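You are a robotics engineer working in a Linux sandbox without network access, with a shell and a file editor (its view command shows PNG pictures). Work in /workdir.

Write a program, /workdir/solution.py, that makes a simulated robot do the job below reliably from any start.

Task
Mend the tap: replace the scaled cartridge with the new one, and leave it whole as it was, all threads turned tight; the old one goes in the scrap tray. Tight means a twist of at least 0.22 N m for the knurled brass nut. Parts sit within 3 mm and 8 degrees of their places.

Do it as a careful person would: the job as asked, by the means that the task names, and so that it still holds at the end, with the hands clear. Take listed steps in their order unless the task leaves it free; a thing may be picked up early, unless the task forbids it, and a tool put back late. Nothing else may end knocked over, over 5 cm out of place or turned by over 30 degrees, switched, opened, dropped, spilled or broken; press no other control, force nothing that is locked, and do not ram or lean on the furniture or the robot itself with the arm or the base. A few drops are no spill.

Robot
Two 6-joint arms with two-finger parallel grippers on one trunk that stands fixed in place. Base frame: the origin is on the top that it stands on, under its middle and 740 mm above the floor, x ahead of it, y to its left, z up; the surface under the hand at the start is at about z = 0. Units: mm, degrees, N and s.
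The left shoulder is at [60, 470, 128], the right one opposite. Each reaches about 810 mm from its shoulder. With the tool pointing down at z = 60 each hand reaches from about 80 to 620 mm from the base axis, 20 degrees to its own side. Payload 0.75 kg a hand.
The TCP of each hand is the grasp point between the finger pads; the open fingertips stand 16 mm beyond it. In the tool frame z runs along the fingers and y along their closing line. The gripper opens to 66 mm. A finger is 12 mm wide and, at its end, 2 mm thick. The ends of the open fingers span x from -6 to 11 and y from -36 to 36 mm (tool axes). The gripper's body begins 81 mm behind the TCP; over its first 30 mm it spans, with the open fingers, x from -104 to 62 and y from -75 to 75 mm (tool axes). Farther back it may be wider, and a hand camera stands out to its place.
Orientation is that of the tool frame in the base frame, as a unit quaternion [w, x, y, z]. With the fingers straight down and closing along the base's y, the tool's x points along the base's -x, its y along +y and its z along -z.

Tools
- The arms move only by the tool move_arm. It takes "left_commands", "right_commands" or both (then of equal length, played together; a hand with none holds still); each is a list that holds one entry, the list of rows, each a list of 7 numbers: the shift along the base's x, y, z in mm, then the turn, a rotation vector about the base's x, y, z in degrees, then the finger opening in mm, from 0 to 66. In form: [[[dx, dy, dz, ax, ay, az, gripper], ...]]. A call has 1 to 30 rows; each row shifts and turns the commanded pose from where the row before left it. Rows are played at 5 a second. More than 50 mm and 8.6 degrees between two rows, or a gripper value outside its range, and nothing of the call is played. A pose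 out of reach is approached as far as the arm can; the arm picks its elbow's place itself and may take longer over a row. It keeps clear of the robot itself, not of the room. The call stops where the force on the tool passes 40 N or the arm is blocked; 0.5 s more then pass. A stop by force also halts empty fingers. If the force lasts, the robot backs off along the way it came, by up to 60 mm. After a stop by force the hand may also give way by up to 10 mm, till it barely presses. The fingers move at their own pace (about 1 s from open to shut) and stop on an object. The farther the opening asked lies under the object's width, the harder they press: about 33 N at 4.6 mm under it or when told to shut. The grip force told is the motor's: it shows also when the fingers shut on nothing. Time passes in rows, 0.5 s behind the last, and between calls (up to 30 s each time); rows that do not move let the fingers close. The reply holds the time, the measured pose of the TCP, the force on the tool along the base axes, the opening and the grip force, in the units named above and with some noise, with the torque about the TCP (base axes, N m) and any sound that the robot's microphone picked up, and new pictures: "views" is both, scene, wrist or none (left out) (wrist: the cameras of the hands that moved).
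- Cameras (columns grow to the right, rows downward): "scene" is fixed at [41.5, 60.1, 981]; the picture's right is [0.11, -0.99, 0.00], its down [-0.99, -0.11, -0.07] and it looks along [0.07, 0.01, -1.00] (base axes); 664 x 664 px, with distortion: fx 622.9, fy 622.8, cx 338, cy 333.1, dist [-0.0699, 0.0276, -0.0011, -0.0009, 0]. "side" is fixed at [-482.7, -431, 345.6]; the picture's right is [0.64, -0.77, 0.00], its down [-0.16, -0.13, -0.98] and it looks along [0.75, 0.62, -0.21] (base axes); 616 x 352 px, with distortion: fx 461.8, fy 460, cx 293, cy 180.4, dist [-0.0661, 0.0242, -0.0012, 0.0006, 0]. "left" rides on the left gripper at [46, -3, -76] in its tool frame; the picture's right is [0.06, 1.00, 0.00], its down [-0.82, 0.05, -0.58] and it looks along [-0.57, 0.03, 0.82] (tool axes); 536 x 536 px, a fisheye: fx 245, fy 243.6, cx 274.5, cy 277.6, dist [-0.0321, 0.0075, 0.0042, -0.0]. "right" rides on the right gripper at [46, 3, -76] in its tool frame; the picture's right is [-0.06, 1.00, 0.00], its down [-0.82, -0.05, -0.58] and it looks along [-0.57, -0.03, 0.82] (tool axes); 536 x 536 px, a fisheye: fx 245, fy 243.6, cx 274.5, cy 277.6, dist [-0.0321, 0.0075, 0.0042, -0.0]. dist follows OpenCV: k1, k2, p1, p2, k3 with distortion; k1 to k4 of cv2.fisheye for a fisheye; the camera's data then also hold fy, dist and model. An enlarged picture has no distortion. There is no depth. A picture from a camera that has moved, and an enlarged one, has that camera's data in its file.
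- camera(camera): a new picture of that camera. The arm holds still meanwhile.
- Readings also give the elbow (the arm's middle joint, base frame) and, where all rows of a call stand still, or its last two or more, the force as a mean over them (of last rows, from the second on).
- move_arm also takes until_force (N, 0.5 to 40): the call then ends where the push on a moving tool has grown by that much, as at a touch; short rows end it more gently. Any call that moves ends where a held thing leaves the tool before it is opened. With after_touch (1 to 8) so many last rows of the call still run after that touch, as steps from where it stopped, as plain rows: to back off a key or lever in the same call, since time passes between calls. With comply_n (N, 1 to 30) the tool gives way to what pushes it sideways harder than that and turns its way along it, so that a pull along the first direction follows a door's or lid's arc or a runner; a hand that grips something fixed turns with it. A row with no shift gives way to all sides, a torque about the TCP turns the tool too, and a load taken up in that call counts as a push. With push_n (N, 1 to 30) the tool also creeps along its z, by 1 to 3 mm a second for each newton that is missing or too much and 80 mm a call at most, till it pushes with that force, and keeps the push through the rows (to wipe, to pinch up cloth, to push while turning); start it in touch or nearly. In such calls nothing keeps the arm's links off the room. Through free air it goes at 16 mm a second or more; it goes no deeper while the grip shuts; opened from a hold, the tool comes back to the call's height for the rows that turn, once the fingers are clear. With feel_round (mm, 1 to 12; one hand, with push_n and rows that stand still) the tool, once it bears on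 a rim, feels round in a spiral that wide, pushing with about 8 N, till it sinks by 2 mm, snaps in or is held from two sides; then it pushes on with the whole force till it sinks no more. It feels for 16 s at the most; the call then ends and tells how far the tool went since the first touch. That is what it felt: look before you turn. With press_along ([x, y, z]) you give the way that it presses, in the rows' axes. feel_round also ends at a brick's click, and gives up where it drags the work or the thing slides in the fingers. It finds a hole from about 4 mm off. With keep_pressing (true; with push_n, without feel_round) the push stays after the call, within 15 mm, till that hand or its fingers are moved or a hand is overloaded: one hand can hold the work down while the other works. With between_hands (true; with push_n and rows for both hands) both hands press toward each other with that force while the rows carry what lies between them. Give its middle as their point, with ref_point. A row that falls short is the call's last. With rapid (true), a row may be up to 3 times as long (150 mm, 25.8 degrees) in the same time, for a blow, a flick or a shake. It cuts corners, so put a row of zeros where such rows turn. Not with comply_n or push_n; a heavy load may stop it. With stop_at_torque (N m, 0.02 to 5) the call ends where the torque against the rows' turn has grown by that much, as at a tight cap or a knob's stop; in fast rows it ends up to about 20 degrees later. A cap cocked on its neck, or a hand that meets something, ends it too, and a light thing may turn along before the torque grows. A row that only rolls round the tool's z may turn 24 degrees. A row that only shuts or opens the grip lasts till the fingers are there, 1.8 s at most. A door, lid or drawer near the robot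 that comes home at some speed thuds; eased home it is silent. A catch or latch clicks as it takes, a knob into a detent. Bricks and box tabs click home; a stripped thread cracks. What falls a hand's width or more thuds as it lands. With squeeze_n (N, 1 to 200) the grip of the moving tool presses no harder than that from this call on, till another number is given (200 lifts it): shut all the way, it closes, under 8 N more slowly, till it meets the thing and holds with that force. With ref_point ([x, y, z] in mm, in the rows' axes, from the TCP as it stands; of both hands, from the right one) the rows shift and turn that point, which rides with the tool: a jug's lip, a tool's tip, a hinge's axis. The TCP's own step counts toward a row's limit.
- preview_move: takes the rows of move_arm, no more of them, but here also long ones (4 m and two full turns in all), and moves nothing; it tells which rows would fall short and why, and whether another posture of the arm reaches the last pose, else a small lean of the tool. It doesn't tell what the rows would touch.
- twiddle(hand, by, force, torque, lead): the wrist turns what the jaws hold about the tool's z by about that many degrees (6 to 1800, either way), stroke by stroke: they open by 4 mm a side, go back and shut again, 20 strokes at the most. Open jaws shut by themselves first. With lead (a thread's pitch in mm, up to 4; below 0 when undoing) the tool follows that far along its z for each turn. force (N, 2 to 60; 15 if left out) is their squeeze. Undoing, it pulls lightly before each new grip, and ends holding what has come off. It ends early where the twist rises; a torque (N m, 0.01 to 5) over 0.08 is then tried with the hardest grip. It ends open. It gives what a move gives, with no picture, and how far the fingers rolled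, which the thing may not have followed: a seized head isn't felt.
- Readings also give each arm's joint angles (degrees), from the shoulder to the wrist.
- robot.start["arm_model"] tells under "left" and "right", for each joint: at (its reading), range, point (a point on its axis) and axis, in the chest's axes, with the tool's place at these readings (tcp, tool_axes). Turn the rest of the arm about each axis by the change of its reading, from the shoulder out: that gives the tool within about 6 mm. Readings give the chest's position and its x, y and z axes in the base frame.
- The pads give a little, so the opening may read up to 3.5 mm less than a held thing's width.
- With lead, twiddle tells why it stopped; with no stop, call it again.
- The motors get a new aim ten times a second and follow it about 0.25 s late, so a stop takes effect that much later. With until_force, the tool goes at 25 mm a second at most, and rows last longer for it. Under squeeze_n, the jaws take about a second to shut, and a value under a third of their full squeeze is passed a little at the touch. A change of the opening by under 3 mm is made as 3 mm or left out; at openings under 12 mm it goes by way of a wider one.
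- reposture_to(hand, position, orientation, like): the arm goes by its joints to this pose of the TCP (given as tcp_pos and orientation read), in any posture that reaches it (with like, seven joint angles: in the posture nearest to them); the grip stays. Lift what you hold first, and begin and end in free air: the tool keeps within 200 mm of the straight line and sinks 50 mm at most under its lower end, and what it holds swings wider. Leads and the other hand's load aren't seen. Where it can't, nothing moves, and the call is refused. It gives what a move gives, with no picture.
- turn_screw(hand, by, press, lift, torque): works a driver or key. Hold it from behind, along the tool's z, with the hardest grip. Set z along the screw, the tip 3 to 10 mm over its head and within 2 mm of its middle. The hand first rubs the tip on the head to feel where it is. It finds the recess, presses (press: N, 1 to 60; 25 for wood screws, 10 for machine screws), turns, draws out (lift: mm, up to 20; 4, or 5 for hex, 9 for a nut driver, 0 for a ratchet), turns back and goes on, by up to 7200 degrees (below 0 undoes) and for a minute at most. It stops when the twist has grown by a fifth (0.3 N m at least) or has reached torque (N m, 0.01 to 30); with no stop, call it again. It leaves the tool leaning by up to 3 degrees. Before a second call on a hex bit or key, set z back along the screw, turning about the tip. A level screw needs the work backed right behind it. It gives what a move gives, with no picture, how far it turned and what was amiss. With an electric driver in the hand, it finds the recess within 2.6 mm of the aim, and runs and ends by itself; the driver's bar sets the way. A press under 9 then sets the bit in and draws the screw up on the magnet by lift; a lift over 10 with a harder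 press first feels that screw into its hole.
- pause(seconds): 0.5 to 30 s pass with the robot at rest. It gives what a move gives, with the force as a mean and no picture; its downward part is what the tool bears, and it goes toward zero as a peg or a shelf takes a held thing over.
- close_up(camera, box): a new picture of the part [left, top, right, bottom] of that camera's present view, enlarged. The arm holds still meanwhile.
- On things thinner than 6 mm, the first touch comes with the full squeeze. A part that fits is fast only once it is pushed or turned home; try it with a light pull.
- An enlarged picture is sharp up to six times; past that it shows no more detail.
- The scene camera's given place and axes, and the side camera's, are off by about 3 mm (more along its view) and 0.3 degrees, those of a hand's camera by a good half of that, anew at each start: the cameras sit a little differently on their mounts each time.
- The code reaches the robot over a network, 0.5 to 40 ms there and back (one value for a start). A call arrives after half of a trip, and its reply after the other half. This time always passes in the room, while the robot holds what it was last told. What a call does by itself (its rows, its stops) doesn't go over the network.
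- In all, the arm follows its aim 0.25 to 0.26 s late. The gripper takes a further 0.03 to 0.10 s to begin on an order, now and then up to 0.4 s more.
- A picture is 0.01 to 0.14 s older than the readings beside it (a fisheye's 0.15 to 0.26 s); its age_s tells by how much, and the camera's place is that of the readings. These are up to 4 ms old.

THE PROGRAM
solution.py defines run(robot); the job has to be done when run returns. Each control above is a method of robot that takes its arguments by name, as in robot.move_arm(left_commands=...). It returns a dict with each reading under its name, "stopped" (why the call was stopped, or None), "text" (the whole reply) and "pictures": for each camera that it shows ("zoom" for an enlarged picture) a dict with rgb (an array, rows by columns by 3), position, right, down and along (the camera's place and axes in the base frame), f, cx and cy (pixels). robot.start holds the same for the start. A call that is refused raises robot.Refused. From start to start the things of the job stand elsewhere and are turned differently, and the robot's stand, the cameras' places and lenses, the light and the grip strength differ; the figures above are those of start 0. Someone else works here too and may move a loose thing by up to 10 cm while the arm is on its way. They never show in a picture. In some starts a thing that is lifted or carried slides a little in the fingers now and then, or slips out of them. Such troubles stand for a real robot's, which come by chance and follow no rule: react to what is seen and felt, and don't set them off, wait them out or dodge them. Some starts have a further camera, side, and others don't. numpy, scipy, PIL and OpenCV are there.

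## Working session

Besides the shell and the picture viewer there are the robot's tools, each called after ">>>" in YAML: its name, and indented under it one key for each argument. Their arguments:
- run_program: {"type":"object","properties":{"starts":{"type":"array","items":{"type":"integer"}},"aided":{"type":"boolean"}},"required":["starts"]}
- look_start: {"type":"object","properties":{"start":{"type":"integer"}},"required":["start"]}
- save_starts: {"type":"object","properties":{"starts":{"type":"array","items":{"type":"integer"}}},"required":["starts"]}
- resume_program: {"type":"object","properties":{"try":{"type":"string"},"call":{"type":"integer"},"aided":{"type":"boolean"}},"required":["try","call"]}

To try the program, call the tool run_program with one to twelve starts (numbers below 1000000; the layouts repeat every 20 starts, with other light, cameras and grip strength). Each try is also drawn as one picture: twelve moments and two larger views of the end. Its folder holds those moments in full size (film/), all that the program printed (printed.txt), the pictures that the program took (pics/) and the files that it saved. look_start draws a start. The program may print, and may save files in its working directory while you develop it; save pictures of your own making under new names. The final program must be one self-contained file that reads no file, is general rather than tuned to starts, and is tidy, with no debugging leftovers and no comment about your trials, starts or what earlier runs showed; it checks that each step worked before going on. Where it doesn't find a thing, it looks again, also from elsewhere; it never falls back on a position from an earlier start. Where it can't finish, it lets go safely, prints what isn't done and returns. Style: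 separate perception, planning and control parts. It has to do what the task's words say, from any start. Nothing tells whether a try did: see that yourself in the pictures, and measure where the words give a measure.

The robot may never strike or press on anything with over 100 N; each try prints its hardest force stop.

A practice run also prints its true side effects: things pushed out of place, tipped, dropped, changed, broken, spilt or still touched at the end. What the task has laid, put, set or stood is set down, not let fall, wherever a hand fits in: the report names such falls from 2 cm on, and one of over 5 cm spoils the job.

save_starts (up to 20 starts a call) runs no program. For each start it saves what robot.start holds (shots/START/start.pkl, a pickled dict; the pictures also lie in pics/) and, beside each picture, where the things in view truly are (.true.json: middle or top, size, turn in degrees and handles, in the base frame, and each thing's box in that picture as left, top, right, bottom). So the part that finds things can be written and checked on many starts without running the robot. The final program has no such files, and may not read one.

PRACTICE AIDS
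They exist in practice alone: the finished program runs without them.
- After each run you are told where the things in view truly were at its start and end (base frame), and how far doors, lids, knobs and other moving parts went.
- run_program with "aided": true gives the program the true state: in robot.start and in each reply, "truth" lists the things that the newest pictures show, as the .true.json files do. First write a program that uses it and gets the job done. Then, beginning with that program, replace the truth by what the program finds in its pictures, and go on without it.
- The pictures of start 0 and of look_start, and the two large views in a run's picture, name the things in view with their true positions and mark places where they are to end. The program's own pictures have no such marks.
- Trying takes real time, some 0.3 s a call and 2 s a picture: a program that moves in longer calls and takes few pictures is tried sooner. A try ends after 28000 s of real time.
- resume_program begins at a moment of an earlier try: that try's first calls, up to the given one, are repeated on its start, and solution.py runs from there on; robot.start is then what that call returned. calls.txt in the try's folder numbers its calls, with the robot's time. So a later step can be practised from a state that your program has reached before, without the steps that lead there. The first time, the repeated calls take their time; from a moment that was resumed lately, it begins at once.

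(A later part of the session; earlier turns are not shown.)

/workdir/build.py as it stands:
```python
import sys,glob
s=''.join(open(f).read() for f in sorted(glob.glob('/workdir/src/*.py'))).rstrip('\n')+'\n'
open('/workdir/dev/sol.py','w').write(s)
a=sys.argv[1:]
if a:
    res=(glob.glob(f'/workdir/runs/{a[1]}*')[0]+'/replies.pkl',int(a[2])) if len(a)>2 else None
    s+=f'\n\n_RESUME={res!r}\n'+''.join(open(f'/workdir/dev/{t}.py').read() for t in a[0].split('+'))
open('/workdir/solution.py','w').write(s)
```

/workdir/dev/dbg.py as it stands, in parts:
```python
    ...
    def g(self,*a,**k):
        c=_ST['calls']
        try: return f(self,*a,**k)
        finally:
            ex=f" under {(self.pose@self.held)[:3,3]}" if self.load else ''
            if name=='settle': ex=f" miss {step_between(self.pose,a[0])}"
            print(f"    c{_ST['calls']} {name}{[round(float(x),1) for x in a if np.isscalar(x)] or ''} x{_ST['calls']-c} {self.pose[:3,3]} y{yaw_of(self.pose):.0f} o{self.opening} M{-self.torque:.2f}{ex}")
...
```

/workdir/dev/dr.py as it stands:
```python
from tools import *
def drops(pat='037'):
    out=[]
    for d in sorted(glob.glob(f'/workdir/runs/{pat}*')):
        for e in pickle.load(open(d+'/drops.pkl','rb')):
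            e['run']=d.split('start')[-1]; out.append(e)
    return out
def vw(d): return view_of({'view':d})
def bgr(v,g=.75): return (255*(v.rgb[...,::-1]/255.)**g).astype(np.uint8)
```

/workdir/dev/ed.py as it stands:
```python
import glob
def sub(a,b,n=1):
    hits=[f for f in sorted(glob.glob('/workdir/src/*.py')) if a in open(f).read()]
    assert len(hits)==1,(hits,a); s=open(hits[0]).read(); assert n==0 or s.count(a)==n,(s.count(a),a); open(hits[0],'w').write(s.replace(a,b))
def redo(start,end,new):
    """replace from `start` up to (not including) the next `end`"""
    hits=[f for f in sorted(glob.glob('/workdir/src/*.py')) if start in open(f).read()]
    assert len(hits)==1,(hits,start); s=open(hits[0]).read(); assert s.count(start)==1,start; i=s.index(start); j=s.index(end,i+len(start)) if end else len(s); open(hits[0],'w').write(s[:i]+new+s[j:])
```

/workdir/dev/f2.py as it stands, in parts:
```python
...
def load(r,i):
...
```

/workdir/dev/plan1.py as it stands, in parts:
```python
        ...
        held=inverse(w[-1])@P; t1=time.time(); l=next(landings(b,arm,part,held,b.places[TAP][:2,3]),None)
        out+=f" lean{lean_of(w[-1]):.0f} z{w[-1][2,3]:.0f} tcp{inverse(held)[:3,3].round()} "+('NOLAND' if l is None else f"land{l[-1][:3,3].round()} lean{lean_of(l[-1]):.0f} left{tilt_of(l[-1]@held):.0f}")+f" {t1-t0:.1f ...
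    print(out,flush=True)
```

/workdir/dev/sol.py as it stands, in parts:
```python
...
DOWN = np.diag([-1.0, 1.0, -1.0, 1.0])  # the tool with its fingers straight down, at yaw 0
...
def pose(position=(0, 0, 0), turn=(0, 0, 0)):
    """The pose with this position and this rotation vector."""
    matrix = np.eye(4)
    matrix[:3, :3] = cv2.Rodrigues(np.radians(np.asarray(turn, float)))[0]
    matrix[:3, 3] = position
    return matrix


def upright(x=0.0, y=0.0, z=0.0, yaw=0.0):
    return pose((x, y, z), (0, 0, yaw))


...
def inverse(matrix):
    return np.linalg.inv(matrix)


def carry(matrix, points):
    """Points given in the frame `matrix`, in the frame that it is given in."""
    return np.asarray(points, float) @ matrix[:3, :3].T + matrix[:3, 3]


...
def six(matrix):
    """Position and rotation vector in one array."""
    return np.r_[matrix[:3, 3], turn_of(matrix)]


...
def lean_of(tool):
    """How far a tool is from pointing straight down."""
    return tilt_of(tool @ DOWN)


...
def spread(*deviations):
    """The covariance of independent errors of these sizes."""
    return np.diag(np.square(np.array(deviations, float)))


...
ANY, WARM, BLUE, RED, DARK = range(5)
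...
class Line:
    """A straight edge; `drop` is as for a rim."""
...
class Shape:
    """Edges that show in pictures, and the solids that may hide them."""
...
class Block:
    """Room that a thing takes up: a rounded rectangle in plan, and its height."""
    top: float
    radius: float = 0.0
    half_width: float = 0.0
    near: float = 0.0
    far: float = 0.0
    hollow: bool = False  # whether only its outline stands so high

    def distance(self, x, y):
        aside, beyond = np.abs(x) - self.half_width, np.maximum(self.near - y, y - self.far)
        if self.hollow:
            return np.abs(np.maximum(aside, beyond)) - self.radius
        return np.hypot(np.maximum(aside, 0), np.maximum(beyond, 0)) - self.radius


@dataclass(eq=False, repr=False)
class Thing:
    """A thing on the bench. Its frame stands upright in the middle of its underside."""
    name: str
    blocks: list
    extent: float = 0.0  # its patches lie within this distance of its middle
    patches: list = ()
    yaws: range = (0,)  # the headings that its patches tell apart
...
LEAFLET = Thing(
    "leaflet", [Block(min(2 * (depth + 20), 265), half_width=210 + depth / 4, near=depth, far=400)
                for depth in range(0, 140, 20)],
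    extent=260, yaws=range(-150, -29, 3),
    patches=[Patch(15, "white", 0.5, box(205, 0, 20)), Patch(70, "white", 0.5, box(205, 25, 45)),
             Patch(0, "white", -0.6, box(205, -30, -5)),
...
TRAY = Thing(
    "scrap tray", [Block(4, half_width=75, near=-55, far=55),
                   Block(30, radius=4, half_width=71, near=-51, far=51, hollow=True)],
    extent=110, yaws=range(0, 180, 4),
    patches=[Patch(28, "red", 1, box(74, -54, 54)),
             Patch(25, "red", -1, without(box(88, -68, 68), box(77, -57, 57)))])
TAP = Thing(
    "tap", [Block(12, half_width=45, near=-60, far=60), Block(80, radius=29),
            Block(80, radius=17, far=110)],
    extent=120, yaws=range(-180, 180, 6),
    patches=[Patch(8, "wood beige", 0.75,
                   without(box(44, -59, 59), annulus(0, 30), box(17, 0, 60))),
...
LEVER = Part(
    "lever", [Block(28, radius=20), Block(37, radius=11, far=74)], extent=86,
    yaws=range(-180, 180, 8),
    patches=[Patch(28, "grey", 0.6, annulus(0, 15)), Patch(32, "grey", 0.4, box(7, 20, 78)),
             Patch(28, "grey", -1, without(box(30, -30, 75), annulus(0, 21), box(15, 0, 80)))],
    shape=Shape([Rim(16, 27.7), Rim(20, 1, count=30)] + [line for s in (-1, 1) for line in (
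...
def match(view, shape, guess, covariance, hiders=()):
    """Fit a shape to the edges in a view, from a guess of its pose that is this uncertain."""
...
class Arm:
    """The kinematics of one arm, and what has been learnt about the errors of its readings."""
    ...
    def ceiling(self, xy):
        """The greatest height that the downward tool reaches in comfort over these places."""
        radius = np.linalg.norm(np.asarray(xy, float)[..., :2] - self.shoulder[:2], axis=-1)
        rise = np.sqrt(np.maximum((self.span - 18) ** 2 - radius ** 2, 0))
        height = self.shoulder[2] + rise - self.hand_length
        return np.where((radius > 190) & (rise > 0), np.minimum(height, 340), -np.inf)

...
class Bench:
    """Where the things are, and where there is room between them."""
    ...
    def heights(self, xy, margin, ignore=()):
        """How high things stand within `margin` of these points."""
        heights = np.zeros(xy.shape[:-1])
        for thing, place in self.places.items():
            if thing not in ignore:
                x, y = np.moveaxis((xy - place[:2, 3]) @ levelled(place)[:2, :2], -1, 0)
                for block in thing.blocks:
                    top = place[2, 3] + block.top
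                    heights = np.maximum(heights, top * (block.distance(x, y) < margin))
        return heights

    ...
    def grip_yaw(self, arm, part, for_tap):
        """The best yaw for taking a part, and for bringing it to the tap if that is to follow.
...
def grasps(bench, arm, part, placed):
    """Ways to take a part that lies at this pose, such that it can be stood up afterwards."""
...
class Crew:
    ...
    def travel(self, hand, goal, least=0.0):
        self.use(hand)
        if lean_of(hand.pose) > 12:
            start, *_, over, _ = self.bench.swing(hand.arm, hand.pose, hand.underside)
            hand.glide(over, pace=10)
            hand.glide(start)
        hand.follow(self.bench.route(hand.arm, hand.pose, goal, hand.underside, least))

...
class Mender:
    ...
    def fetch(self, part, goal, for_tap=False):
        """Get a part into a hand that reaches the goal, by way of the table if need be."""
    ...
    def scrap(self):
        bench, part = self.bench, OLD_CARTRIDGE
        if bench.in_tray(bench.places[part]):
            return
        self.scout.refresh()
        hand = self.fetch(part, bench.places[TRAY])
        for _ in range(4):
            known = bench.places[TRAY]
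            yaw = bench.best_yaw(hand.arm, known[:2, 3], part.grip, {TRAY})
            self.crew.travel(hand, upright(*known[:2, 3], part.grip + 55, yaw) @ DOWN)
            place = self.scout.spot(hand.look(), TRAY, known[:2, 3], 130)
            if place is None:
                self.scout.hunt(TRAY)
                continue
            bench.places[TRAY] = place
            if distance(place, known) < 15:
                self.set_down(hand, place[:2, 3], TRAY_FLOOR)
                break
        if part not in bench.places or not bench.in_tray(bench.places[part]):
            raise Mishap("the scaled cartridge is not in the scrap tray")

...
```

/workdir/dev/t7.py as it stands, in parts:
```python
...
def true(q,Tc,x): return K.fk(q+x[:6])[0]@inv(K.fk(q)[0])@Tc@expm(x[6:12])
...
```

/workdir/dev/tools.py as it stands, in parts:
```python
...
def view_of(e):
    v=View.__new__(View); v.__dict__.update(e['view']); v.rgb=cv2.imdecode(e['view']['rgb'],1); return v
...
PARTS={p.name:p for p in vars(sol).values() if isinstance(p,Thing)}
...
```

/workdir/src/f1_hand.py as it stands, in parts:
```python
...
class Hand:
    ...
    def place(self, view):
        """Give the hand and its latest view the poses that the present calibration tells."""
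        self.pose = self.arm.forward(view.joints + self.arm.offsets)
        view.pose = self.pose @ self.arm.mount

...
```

```bash
cd /workdir/dev; grep -nE "ring|!!" ../runs/046_start73/log.txt | sed -E 's/ +/ /g' | cut -c1-190 | head -50; for s in 70 71; do echo; sed -n '/^put the scaled/,/^fit the new/p' ../runs/046_start$s/log.txt | sed -E 's/ +/ /g' | cut -c1-170; done
```

```text
21: c24 t35.8 !! None / pop {}
34: c45 t67.2 !! None / pop {}
86:take off the ring
87: #29 t182 match ring s0.80 [271.8 95. 88.3] y-0.0 t0.1 d[-0.3 -0.1 -1.7 -0.1 0. 0. ] true [271.0, 100.0] z90.0 y180.0 t0
94: c123 t195.8 !! stopped in row 7 (left hand): the held thing left the tool; the commanded pose is now the measured one / None {}
98: #33 t216 !! likeness ring at [384. 156.8 20. ] s0.34 mid[394. 148.6 4. ] t4 true [394.0, 154.0] z0.0 y-81.0 t0
99: #34 t238 search ring (None,25) s0.99 [395. 149.1 0. ] y-0.0 t0.0 true [394.0, 154.0] z0.0 y-81.0 t0
100: #35 t238 match ring s0.78 [394.7 149.4 -0.6] y-4.7 t0.4 d[-0.3 0.2 -0.6 -0.2 -0.3 -0. ] true [394.0, 154.0] z0.0 y-81.0 t0
146: #62 t345 !! likeness new cartridge at [302.2 -81.5 20. ] s-0.06 mid[ 287.2 -112.5 13. ] t178 true [174.0, 118.0] z0.0 y171.0 t0
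147: #63 t391 !! likeness new cartridge at [130.2 98.5 20. ] s0.29 mid[175. 113.5 35.7] t2 true [174.0, 118.0] z0.0 y171.0 t0
172:fit the ring
173: record of ring shifted by [-60.6 50.9 0. ]
174: #77 t460 search ring (None,25) s0.00 [330.5 179.8 -0.6] y-0.0 t0.0 true [394.0, 154.0] z0.0 y-81.0 t0
175: #78 t460 match ring s0.00 [329.8 179.8 -1.3] y-4.0 t0.0 d[-0.7 -0.1 -0.7 0. -0. -0. ] true [394.0, 154.0] z0.0 y-81.0 t0
176: the ring does not stand where it was
179: #79 t485 !! likeness ring at [386.1 160.2 20. ] s0.35 mid[394.1 150. 4. ] t2 true [394.0, 154.0] z0.0 y-81.0 t0
180: #80 t505 search ring (None,25) s1.00 [394.3 149.3 0. ] y-0.0 t0.0 true [394.0, 154.0] z0.0 y-81.0 t0
181: #81 t505 match ring s0.75 [394.7 149.1 -0.3] y-161.8 t0.3 d[-0.4 0.4 -0.3 0.3 0.2 0. ] true [394.0, 154.0] z0.0 y-81.0 t0
182: c249 t505 !! swing_in left NONE
183: c249 t505 !! swing_in right NONE
184: no hand can get at the ring
187: #82 t534 !! likeness ring at [386.7 157.1 20. ] s0.34 mid[393.7 149.1 1.6] t4 true [394.0, 154.0] z0.0 y-81.0 t0
188: #83 t554 search ring (None,25) s0.99 [394.5 149.9 0. ] y-0.0 t0.0 true [394.0, 154.0] z0.0 y-81.0 t0
189: #84 t554 match ring s0.74 [394.7 149.4 -0.5] y-96.4 t0.2 d[ 0.5 0.3 -0.5 0.1 -0.1 -0. ] true [394.0, 154.0] z0.0 y-81.0 t0
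190: c261 t554 !! swing_in left NONE
191: c261 t554 !! swing_in right NONE
192: no hand can get at the ring
195: #85 t583 !! likeness ring at [382.7 157.4 20. ] s0.34 mid[393.7 149.6 4. ] t5 true [394.0, 154.0] z0.0 y-81.0 t0
196: #86 t602 search ring (None,25) s0.99 [394.8 148.9 0. ] y-0.0 t0.0 true [394.0, 154.0] z0.0 y-81.0 t0
197: #87 t602 match ring s0.78 [394.9 149.3 -0.7] y-159.6 t0.4 d[-0.2 -0.3 -0.7 0.3 0.2 0. ] true [394.0, 154.0] z0.0 y-81.0 t0
198: c273 t602 !! swing_in left NONE
199: c273 t602 !! swing_in right NONE
200: no hand can get at the ring
203: #88 t632 !! likeness ring at [386.9 157.3 20. ] s0.34 mid[393.7 150.1 3.7] t4 true [394.0, 154.0] z0.0 y-81.0 t0
204: #89 t652 search ring (None,25) s1.00 [394.8 149.5 0. ] y-0.0 t0.0 true [394.0, 154.0] z0.0 y-81.0 t0
205: #90 t652 match ring s0.77 [394.8 149.3 -0.8] y-174.4 t0.4 d[-0. 0.2 -0.8 0.3 0.4 0. ] true [394.0, 154.0] z0.0 y-81.0 t0
206: c285 t652 !! swing_in left NONE
207: c285 t652 !! swing_in right NONE
208: no hand can get at the ring
211: #91 t680 !! likeness ring at [386.8 157.3 20. ] s0.34 mid[393.8 149.5 1.6] t2 true [394.0, 154.0] z0.0 y-81.0 t0
212: #92 t700 search ring (None,25) s1.00 [394.5 148.9 0. ] y-0.0 t0.0 true [394.0, 154.0] z0.0 y-81.0 t0
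213: #93 t700 match ring s0.78 [394.7 149.3 -0.5] y-124.5 t0.3 d[-0.4 -0. -0.5 0.3 -0. 0. ] true [394.0, 154.0] z0.0 y-81.0 t0
214: c297 t700 !! swing_in left NONE
215: c297 t700 !! swing_in right NONE
216: no hand can get at the ring
219: #94 t727 !! likeness ring at [386.7 157.3 20. ] s0.35 mid[393.4 149.5 3.7] t3 true [394.0, 154.0] z0.0 y-81.0 t0
220: #95 t746 search ring (None,25) s0.93 [391.6 151.6 0. ] y-0.0 t0.0 true [394.0, 154.0] z0.0 y-81.0 t0
221: #96 t746 match ring s0.79 [393.2 151.2 -3.9] y-106.9 t0.1 d[-0. 1.7 -3.9 0. 0.1 0. ] true [394.0, 154.0] z0.0 y-81.0 t0
222: c309 t746 !! swing_in left NONE
223: c309 t746 !! swing_in right NONE

put the scaled cartridge into the scrap tray
 record of scrap tray shifted by [-64.7 -54.3 0. ]
 #36 t218 match scaled cartridge s0.68 [169.7 99.9 48.6] y-0.1 t0.1 d[ 0.1 0.3 0.2 -0. 0.1 -0.1] true [171.0, 99.0] z48.0 y179.0 t0
 c136 settle x0 [168.9 100.9 167.7] y-90 o31.7 M0.03 miss [ 0.8 -1. 0.3 -0.3 -0.1 -0.1]
 c138 settle x1 [169.9 99.8 128.9] y-90 o31.7 M0.06 miss [-0.2 0.1 0.1 -0.4 0. -0.1]
 c139 set_fingers[0.0] x1 [169.8 100. 126.8] y-90 o8.2 M0.03 under [169.9 100.4 45.8]
 #37 t227 match scaled cartridge s0.75 [139.8 -40.6 24.6] y-10.2 t0.7 d[ 0.7 -2.1 2.4 -0.7 -0. -0.4] true [140.0, -40.0] z24.0 y170.0 t0
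 c145 touch_down x2 [140.4 -41.1 79. ] y-100 o8.2 M-0.06 under [141.1 -43. 0.4]
 c147 set_fingers[28.2] x1 [140.1 -39.9 77.8] y-100 o28.1 M-0.04 under [140.7 -41.2 -0.9]
 #38 t237 search scaled cartridge (None,25) s0.79 [141.1 -40.2 0. ] y-0.0 t0.0 true [140.0, -41.0] z0.0 y170.0 t0
 #39 t237 match scaled cartridge s0.74 [140.6 -41.2 0.4] y-11.3 t0.3 d[-0.3 -1.1 0.4 -0.2 -0.1 -1. ] true [140.0, -41.0] z0.0 y170.0 t0
 #40 t237 match scaled cartridge s0.57 [141. -41.4 0.4] y12.1 t0.9 d[-0.5 -1.1 0.4 -0.7 -0.6 -7.6] true [140.0, -41.0] z0.0 y170.0 t0
 #41 t237 match scaled cartridge s0.75 [140.7 -41.2 0.4] y-12.0 t0.3 d[ 0.3 -1.1 0.4 -0.2 -0.2 28.3] true [140.0, -41.0] z0.0 y170.0 t0
 #42 t251 match FINGERS s0.90 [-0.6 -1.4 1.3] y-0.0 t0.1 d[-0.6 -1.4 1.3 0.1 -0. -0. ]
 #43 t251 search tap (fisheye,80) s0.90 [170.7 111.2 0. ] y-0.0 t0.0
 #44 t251 match BOARD s0.93 [170.2 110.4 5.4] y0.9 t1.2 d[-0.6 -0.8 5.4 -0.3 -1.1 0.9]
 #45 t251 match tap s0.76 [170.3 110.5 4.3] y1.1 t1.1 d[ 0.1 0.2 -1. 1.1 0.3 0.2]
 cal [-0.8 -1. 1.9 0.6 0. -0. ] [ 1.2 0.2 -1.5] [-0. -0. -0.] [170.7 99.2 0. ] y0.5 t0.0 res [-0. -0.1 -0. ] 0.1
 #46 t254 match tap s0.70 [169.1 98. -1. ] y0.6 t0.3 d[-1.7 -1.2 -1. -0.3 0. 0.1]
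 cal [-0.9 -0.6 1.1 0.9 0.6 -0. ] [ 1.2 0.2 -1.5] [-0.2 -0.2 0. ] [170.7 99.2 0. ] y0.5 t0.0 res [ 0.3 -0.5 0.2] 0.8
 #47 t256 search scaled cartridge (None,25) s0.85 [140.7 -44. 0.4] y-0.0 t0.0 true [140.0, -41.0] z0.0 y170.0 t0
 #48 t256 match scaled cartridge s0.76 [141.2 -41.7 0.2] y-10.4 t0.3 d[ 0. 2.4 -0.2 0.3 0.1 1.6] true [140.0, -41.0] z0.0 y170.0 t0
 #49 t256 match scaled cartridge s0.57 [140.9 -41.6 0.2] y13.8 t0.7 d[ 1. 2.2 -0.3 0.7 0.3 -4.2] true [140.0, -41.0] z0.0 y170.0 t0
 #50 t256 match scaled cartridge s0.55 [141.3 -41.5 -0.2] y-42.7 t0.7 d[-1.2 2.3 -0.7 0.6 0.3 -0.7] true [140.0, -41.0] z0.0 y170.0 t0
 c161 settle x1 [141.8 -40.9 119.9] y79 o31.9 M-0.06 miss [-0.6 -0.9 0.4 0.1 0.2 0.5]
 c166 settle x4 [140.4 -42.4 81.6] y80 o31.9 M-0.01 miss [ 0.8 0.6 -0.4 0.6 -0.3 -0.5]
 c167 set_fingers[0.0] x1 [141.6 -42.6 81.6] y80 o8.2 M0.04 under [141.6 -43.4 0.6]
 #51 t270 search scrap tray (fisheye,130) s0.51 [ 115.3 -208.3 0. ] y32.0 t0.0 true [111.0, -179.0] z0.0 y129.0 t0
 #52 t272 search scrap tray (fisheye,130) s0.56 [ 107.9 -182.7 0. ] y132.0 t0.0 true [111.0, -179.0] z0.0 y129.0 t0
 #53 t274 search scrap tray (fisheye,130) s0.71 [ 111.6 -182.7 0. ] y128.0 t0.0 true [111.0, -179.0] z0.0 y129.0 t0
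 #54 t274 match scaled cartridge s0.79 [ 111. -175.8 59.2] y-10.1 t2.1 d[ 0. 1.9 0.3 1.1 0.4 -0.1] true [112.0, -176.0] z60.0 y170.0 t2
 c179 touch_down x3 [ 111.3 -177.8 84.3] y80 o8.2 M-0.01 under [ 112.3 -176.6 3.6]
 c181 set_fingers[28.2] x1 [ 110.2 -180.3 84.2] y80 o28.1 M-0.01 under [ 111. -179.9 3.4]
 #55 t286 search scaled cartridge (None,25) s0.85 [ 110.9 -180.8 4. ] y-0.0 t0.0 true [113.0, -178.0] z4.0 y170.0 t0
 #56 t286 match scaled cartridge s0.77 [ 112. -178.7 3.4] y-9.9 t0.2 d[ 0.7 2.2 -0.6 0.2 -0. 0.3] true [113.0, -178.0] z4.0 y170.0 t0
 #57 t286 match scaled cartridge s0.76 [ 112. -178.7 3.4] y-9.2 t0.2 d[ 1.6 1.6 -0.6 0.2 -0. -29. ] true [113.0, -178.0] z4.0 y170.0 t0
 #58 t286 match scaled cartridge s0.65 [ 112. -178.7 3.5] y-15.3 t0.2 d[-0.5 2.2 -0.5 0.2 0.1 24.9] true [113.0, -178.0] z4.0 y170.0 t0
fit the new cartridge

put the scaled cartridge into the scrap tray
 record of scrap tray shifted by [-93.4 0. 0. ]
 #36 t208 match scaled cartridge s0.67 [172. 49.1 47.6] y0.3 t0.2 d[-0. 0.2 -0.4 0.2 -0.1 0.4] true [171.0, 49.0] z48.0 y180.0 t0
 c130 settle x0 [172.8 49.3 168. ] y-90 o31.6 M0.08 miss [-0.8 -0.2 -0. 0. -0.1 0.3]
 c135 settle x4 [172.6 49. 129.4] y-90 o31.6 M0.01 miss [-0.6 0.1 -0.4 -0.7 0.1 0.3]
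 c136 set_fingers[0.0] x1 [172.3 48.8 130.5] y-90 o8.2 M0.10 under [172.2 49.8 49.5]
 #37 t221 match scaled cartridge s0.74 [300.4 -0.5 25. ] y10.3 t1.2 d[-0.4 -1.5 -1.1 -1.1 0.5 0.5] true [301.0, 0.0] z26.0 y-170.0 t1
 c142 touch_down x2 [299.2 -0.7 81.1] y-80 o8.2 M-0.02 under [299.7 -1.1 -1. ]
 c144 set_fingers[28.2] x1 [298.5 1.1 79.2] y-80 o28.1 M-0.03 under [298.5 1.6 -2.8]
 #38 t230 search scaled cartridge (None,25) s0.82 [299.7 1.7 0. ] y-0.0 t0.0 true [300.0, -1.0] z0.0 y-170.0 t0
 #39 t230 match scaled cartridge s0.76 [300.7 0.1 -0.6] y9.1 t0.2 d[ 0.6 -1.8 -0.6 -0. -0.2 -1.2] true [300.0, -1.0] z0.0 y-170.0 t0
 #40 t230 match scaled cartridge s0.60 [300.9 -0.2 -1.3] y31.4 t0.6 d[-0.3 -2.2 -1.3 -0.6 -0.3 -8.8] true [300.0, -1.0] z0.0 y-170.0 t0
 #41 t230 match scaled cartridge s0.76 [300.7 0.1 -0.7] y8.3 t0.2 d[ 1.4 -1.2 -0.7 0. -0.2 28. ] true [300.0, -1.0] z0.0 y-170.0 t0
 #42 t244 match FINGERS s0.73 [-0.6 1.9 0.3] y-0.1 t0.1 d[-0.6 1.9 0.3 0.1 -0. -0.1]
 #43 t244 search tap (fisheye,80) s0.89 [160.3 37.1 0. ] y-0.0 t0.0
 #44 t244 match BOARD s0.92 [157.9 42.3 -1.5] y1.4 t3.4 d[-2.4 5.1 -1.5 -2.8 2.1 1.3]
 #45 t244 match tap s0.70 [158.1 42.5 -3.2] y1.5 t3.0 d[ 0.2 0.4 -1.6 1.4 0.5 0.2]
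 cal [ 1.1 -1. 1.5 -2.2 -2.2 2.2] [-1.9 -0.2 -0.5] [ 0. -0. 0.] [172.3 49.1 0. ] y0.1 t0.0 res [-0.1 -0.1 -0.1] 0.1
 #46 t247 match tap s0.61 [172.3 47.4 -0.6] y0.1 t0.9 d[-0.1 -1.7 -0.6 -0.9 0.1 -0.1]
 cal [ 0.9 -0.9 1.2 -2.1 -2. 2. ] [-1.9 -0.2 -0.5] [ 0.1 -0.2 0. ] [172.3 49.1 0. ] y0.1 t0.0 res [-0.4 -0.4 -0.2] 0.6
 #47 t251 search scaled cartridge (None,25) s0.85 [302.1 0.1 -0.7] y-0.0 t0.0 true [300.0, -1.0] z0.0 y-170.0 t0
 #48 t251 match scaled cartridge s0.75 [301.7 1.3 1.5] y9.7 t0.5 d[-0.1 1.3 2.3 0.4 -0.3 1.4] true [300.0, -1.0] z0.0 y-170.0 t0
 #49 t251 match scaled cartridge s0.54 [301.7 1.5 1.3] y30.8 t0.8 d[ 0.6 1.3 2. 0.5 -0.7 -7.5] true [300.0, -1.0] z0.0 y-170.0 t0
 #50 t251 match scaled cartridge s0.54 [301.7 1.5 1.3] y-19.6 t0.9 d[-0.8 1.2 2. 0.9 0. 2.1] true [300.0, -1.0] z0.0 y-170.0 t0
 c158 settle x1 [300.7 -0.2 121. ] y100 o32.0 M-0.06 miss [ 1. 1.5 0.5 0.6 0.1 -0.4]
 c168 settle x9 [300.9 1.6 83.6] y100 o32.0 M-0.04 miss [ 0.8 -0.3 -1.1 0.5 -0.3 -0. ]
 c169 set_fingers[0.0] x1 [300.8 1.4 84.1] y100 o8.2 M-0.04 under [300.2 0.7 3.1]
 #51 t270 search scrap tray (fisheye,130) s0.80 [ 281. -154. 0.] y128.0 t0.0 true [273.0, -143.0] z0.0 y-52.0 t0
 #52 t272 search scrap tray (fisheye,130) s0.69 [ 273.6 -146.7 0. ] y128.0 t0.0 true [273.0, -143.0] z0.0 y-52.0 t0
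 #53 t272 match scaled cartridge s0.73 [ 278.8 -153.6 57.9] y-29.7 t1.5 d[ 0.7 -1.6 -1.3 0.8 -0.3 0.1] true [276.0, -153.0] z57.0 y150.0 t1
 c178 touch_down x2 [ 275.4 -146.9 86.4] y60 o8.2 M-0.01 under [ 274.4 -149.5 4.1]
 c180 set_fingers[28.2] x1 [ 273.6 -147.5 86.5] y60 o28.1 M0.01 under [ 271.9 -150.5 4.3]
 #54 t282 search scaled cartridge (None,25) s0.86 [ 273. -150.9 4. ] y-0.0 t0.0 true [271.0, -149.0] z4.0 y150.0 t0
 #55 t282 match scaled cartridge s0.74 [ 273.6 -149.5 4.6] y-28.6 t0.5 d[-0.2 1.5 0.6 0.5 0. 1. ] true [271.0, -149.0] z4.0 y150.0 t0
 #56 t282 match scaled cartridge s0.63 [ 273.4 -149.4 4.8] y-19.5 t0.7 d[ 0.4 1.4 0.8 0.7 0.2 -19.9] true [271.0, -149.0] z4.0 y150.0 t0
 #57 t282 match scaled cartridge s0.72 [ 273.6 -149.6 4.7] y-30.7 t0.5 d[-0.8 1.2 0.7 0.5 0.2 28.9] true [271.0, -149.0] z4.0 y150.0 t0
fit the new cartridge
```

```bash
cd /workdir/dev; python - <<'E'
from tools import *
FOOT=Shape([Line((-195,0,0),(195,0,0),(0,-1,0),RED,count=60)])
for d in sorted(glob.glob('/workdir/runs/04[146]*')):
    st=int(d.split('start')[-1]); L=pickle.load(open(d+'/log.pkl','rb')); e=L[0]
    TT=json.load(open(f'/workdir/shots/{st%20}/pics/000_scene.true.json'))['things']
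    t=[x for x in TT if 'leaf' in x['name']][0]; T=upright(*t['centre'][:2],0,t['yaw'])@upright(y=-t['size'][1]/2)
    dome=[x for x in TT if 'dome' in x['name']][0]
    tap=[x for x in L if x['kind']=='match' and x['name']=='dome cover'][0]['pose']
    off=tap[:2,3]-dome['centre'][:2]; T=pose([*off,0])@T
    m=match(view_of(e),FOOT,e['pose'],spread(0.1,9,0.1,.1,.1,2))
    print(st,off.round(),f"{e['score']:.2f}",six(inverse(T)@e['pose'])[[0,1,5]].round(),f"{m.support:.2f}",six(inverse(T)@m.pose)[[0,1,5]].round(1))
E
```

```text
13 [ 0. -5.] 0.93 [0. 9. 0.] 0.66 [0.3 4.  0.3]
25 [-7. -1.] 0.85 [7. 9. 0.] 0.65 [ 7.3  4.6 -0.2]
26 [ 8. -2.] 0.94 [-3. -1. -0.] 0.68 [-2.7 -0.6  0. ]
27 [1. 5.] 0.91 [-6.  7. -0.] 0.68 [-6.   2.4 -0.3]
28 [ 0. -3.] 0.92 [0. 3. 0.] 0.65 [ 0.1  1.1 -0.2]
29 [ 0. -3.] 0.94 [-2.  1. -0.] 0.70 [-2.5  0.5 -0.3]
30 [-0. -2.] 0.94 [-2.  0.  0.] 0.68 [-2.1  2.4 -0.4]
31 [-0. -1.] 0.93 [-1. -0. -2.] 0.69 [-1.2  4.3 -0.7]
32 [3. 1.] 0.94 [ 0. 10. -1.] 0.68 [0.3 6.9 0.1]
33 [ 6. -1.] 0.93 [-5.  3.  0.] 0.63 [-5.1  3.8  0.3]
34 [ 2. -3.] 0.93 [-7. -6. -2.] 0.65 [-7.1 -3.1  0.1]
9 [-1. -5.] 0.94 [ 5.  3. -0.] 0.67 [4.8 4.3 0. ]Traceback (most recent call last):
  File "<stdin>", line 8, in <module>
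IndexError: list index out of range
```

```bash
cd /workdir/dev; grep -n "\.distance(" ../src/*.py; cat > e.py <<'E'
from ed import *
redo('''    hollow: bool = False  # whether only its outline stands so high
''','''@dataclass(eq=False, repr=False)
class Thing''','''    hollow: bool = False  # whether only its outline stands so high
    slope: float = 0.0  # if not 0, its near side leans back and rises so steeply

    def distance(self, x, y):
        aside, beyond = np.abs(x) - self.half_width, np.maximum(self.near - y, y - self.far)
        if self.hollow:
            return np.abs(np.maximum(aside, beyond)) - self.radius
        return np.hypot(np.maximum(aside, 0), np.maximum(beyond, 0)) - self.radius

    def heights(self, x, y, margin, base):
        """How high it reaches within `margin` of these points when it stands on `base`."""
        top = np.minimum(self.top, self.slope * (y - self.near + margin)) if self.slope else self.top
        return (base + top) * (self.distance(x, y) < margin)


''')
sub('''                    top = place[2, 3] + block.top
                    heights = np.maximum(heights, top * (block.distance(x, y) < margin))
''','''                    heights = np.maximum(heights, block.heights(x, y, margin, place[2, 3]))
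''')
sub('''    "leaflet", [Block(min(2 * (depth + 20), 265), half_width=210 + depth / 4, near=depth, far=400)
                for depth in range(0, 140, 20)],''','''    "leaflet", [Block(270, half_width=210, far=400, slope=1.5),
                Block(270, half_width=240, near=60, far=400, slope=3)],''')
sub('''            self.crew.travel(hand, upright(*known[:2, 3], part.grip + 55, yaw) @ DOWN)
''','''            self.crew.travel(hand, upright(*known[:2, 3], height, yaw) @ DOWN, least=height)
''')
sub('''        hand = self.fetch(part, bench.places[TRAY])
''','''        hand, height = self.fetch(part, bench.places[TRAY]), part.grip + 55
''')
E
python e.py; cd ..; python build.py dbg; awk 'length>100{print FILENAME":"FNR": "$0}' src/*.py; cat dev/plan2.py | head -40
```

```text
../src/e2_bench.py:83:                    heights = np.maximum(heights, top * (block.distance(x, y) < margin))
src/c1_shapes.py:180:         top = np.minimum(self.top, self.slope * (y - self.near + margin)) if self.slope else self.top
from dr import *
import time
from multiprocessing import Pool
D=drops(); st=pickle.load(open('/workdir/shots/0/start.pkl','rb')); arms=[Arm(st,s) for s in('left','right')]
def rest(part,tilt,yaw,xy):
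    P=upright(*xy,0,yaw)@pose(turn=(0,tilt,0))
    if part is LEVER and tilt==180: P=P@pose(turn=(-6,0,0))
    P[2,3]=-carry(P,part.body)[:,2].min()+1; return P
def one(a):
    i,name,t=a; e=D[i]; rng=np.random.default_rng(i); part=PARTS[name]; b=Bench()
    for n,p in e['places'].items():
        if n!='junk' and n!=name: b.places[PARTS[n]]=p
    b.scene=vw(e['scene0']); b.fitted={PARTS[n] for n in e['fitted']}-{part}
    while 1:
        P=rest(part,t,rng.uniform(0,360),b.places[TAP][:2,3]+rng.normal(0,90,2))
        if b.heights(carry(P,part.body)[:,:2],8).max()==0: break
    out=f"{i} {name[:4]} {P[:2,3].round()} t{t}"; t0=time.time()
    for k in range(4):
        for arm in sorted(arms,key=lambda a:-a.ceiling(P[:2,3])):
            w=next(grasps(b,arm,part,P),None)
            if w is not None: break
        else: return out+' NOGRASP'
        held=inverse(w[-1])@P; l=next(landings(b,arm,part,held,b.places[TAP][:2,3]),None)
        if l is None: return out+' NOLAND'
        P=l[-1]@held; left=tilt_of(P)
        out+=f" | g{lean_of(w[-1]):.0f} s{held[2,3]:.0f} l{lean_of(l[-1]):.0f} {l[-1][:2,3].round()} left{left:.0f}"
        if left<np.degrees(np.arctan2(part.radius-abs(part.middle[1]),part.middle[2]))*.85: break
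        ax=np.cross([0,0,1],P[:3,2]); Q=pose(turn=unit(ax)*(88-left))@P; Q[:3,3]=P[:3,3]; Q[2,3]-=carry(Q,part.body)[:,2].min(); P=Q
    return out+f" {time.time()-t0:.0f}s"
A=[(i,'lever',180) for i in range(0,46,4)]+[(i,'lever',88) for i in range(1,46,6)]+[(i,'dome cover',180) for i in(2,22,42)]+[(i,'new cartridge',90) for i in(3,13,23,33)]+[(i,'nut',180) for i in(7,27)]
for r in Pool(2).map(one,A,1): print(r.replace('. ',' ').replace('.]',']').replace('  ',' '))
```

```bash
cd /workdir/dev; cat > e.py <<'E'
from ed import *
sub('''        top = np.minimum(self.top, self.slope * (y - self.near + margin)) if self.slope else self.top
        return (base + top) * (self.distance(x, y) < margin)
''','''        ramp = self.slope * (y - self.near + margin) if self.slope else np.inf
        return (base + np.minimum(self.top, ramp)) * (self.distance(x, y) < margin)
''')
E
python e.py; cd ..; python build.py dbg; cd dev; cat > plan3.py <<'E'
from dr import *
from multiprocessing import Pool
def rest(part,tilt,yaw,xy):
    P=upright(*xy,0,yaw)@pose(turn=(0,tilt,0))
    if part is LEVER and tilt==180: P=P@pose(turn=(-6,0,0))
    P[2,3]=-carry(P,part.body)[:,2].min()+(tilt>0); return P
def one(a):
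    i,name,t=a; rng=np.random.default_rng(i+t); part=PARTS[name]; b=Bench(); st=pickle.load(open(f'/workdir/shots/{i}/start.pkl','rb')); arms=[Arm(st,s) for s in('left','right')]
    TT=json.load(open(f'/workdir/shots/{i}/pics/000_scene.true.json'))['things']; g=lambda n:[x for x in TT if n in x['name']][0]
    l=g('leaf'); T=upright(*l['centre'][:2],0,l['yaw'])@upright(y=-96.5); err=rng.normal(3,4.5); b.places[LEAFLET]=T@upright(y=err)
    b.places[TAP]=upright(*g('dome')['centre'][:2]); b.places[TRAY]=upright(*g('tray')['top'][:2],0,g('tray')['yaw'])
    x0=carry(inverse(T),b.places[TAP][:3,3])[0]
    P=T@rest(part,t,rng.uniform(0,360),(np.clip(x0+rng.normal(0,70),-190,190),0)); P=T@upright(y=-carry(inverse(T)@P,part.body)[:,1].max()-1)@inverse(T)@P
    out=f"{i} {name[:4]} {P[:2,3].round()} t{t} err{err:.0f}"
    for arm in sorted(arms,key=lambda a:-a.ceiling(P[:2,3])):
        if t==0:
            b.places[part]=P; y=b.grip_yaw(arm,part,True); del b.places[part]
            if y is not None and arm.ceiling(P[:2,3])>80: return out+' plain'
        w=next(grasps(b,arm,part,P),None)
        if w is not None: return out+f' lean{lean_of(w[-1]):.0f}'
    return out+' NOGRASP'
C=[('ring',0),('nut',0),('nut',90),('dome cover',90),('lever',180),('lever',88),('new cartridge',90)]
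A=[(i,*C[(i+k)%7]) for i in range(20) for k in (0,3)]
for r in sorted(Pool(2).map(one,A,1),key=lambda r:r.split()[1]): print(r.replace('. ',' ').replace('.]',']').replace('  ',' '))
E
time python plan3.py
```

```text
0 dome [309 25] t90 err11 lean50
3 dome [347 170] t90 err8 lean50
7 dome [266 17] t90 err2 lean33
10 dome [346 45] t90 err-2 lean30
14 dome [428 49] t90 err6 lean40
17 dome [378 126] t90 err5 lean20
1 leve [311 74] t180 err0 lean35
2 leve [471 15] t88 err11 lean38
4 leve [348 60] t180 err1 lean24
5 leve [346 139] t88 err8 NOGRASP
8 leve [380 119] t180 err9 lean34
9 leve [477 108] t88 err2 lean17
11 leve [348 61] t180 err7 lean50
12 leve [349 30] t88 err-2 NOGRASP
15 leve [293 55] t180 err5 lean34
16 leve [548 113] t88 err6 lean38
18 leve [464 27] t180 err0 lean43
19 leve [383 51] t88 err5 lean31
3 new [356 167] t90 err8 lean30
6 new [382 262] t90 err-1 lean50
10 new [355 45] t90 err-2 lean30
13 new [328 55] t90 err8 lean20
17 new [388 126] t90 err5 lean33
1 nut [293 -41] t0 err5 plain
2 nut [461 106] t90 err-8 lean18
5 nut [339 140] t0 err-1 plain
6 nut [380 261] t90 err-1 lean40
8 nut [374 195] t0 err-5 plain
9 nut [478 75] t90 err3 lean40
12 nut [339 33] t0 err3 plain
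13 nut [375 55] t90 err8 lean10
15 nut [343 25] t0 err-3 plain
16 nut [528 33] t90 err7 lean52
19 nut [370 21] t0 err1 plain
0 ring [292 -26] t0 err4 plain
4 ring [349 56] t0 err0 plain
7 ring [287 -1] t0 err3 plain
11 ring [359 63] t0 err3 plain
14 ring [417 115] t0 err6 plain
18 ring [484 58] t0 err1 NOGRASP
real	0m24.597s
user	0m47.284s
sys	0m0.218s
```

```bash
cd /workdir; rm -rf src_v45; cp -r src src_v46; python build.py; python -c "import ast;ast.parse(open('solution.py').read())"; tail -15 solution.py
```

```text
        bench.fit(part)


def run(robot):
    mender = Mender(robot)
    steps = list(mender.steps())
    for index, (name, step) in enumerate(steps):
        print(name)
        try:
            mender.attempt(step)
        except (GiveUp, robot.Refused) as reason:
            print(f"Stopped: {reason}. Not done: {'; '.join(name for name, _ in steps[index:])}.")
            mender.withdraw()
            return
    print("The tap is mended.")
```

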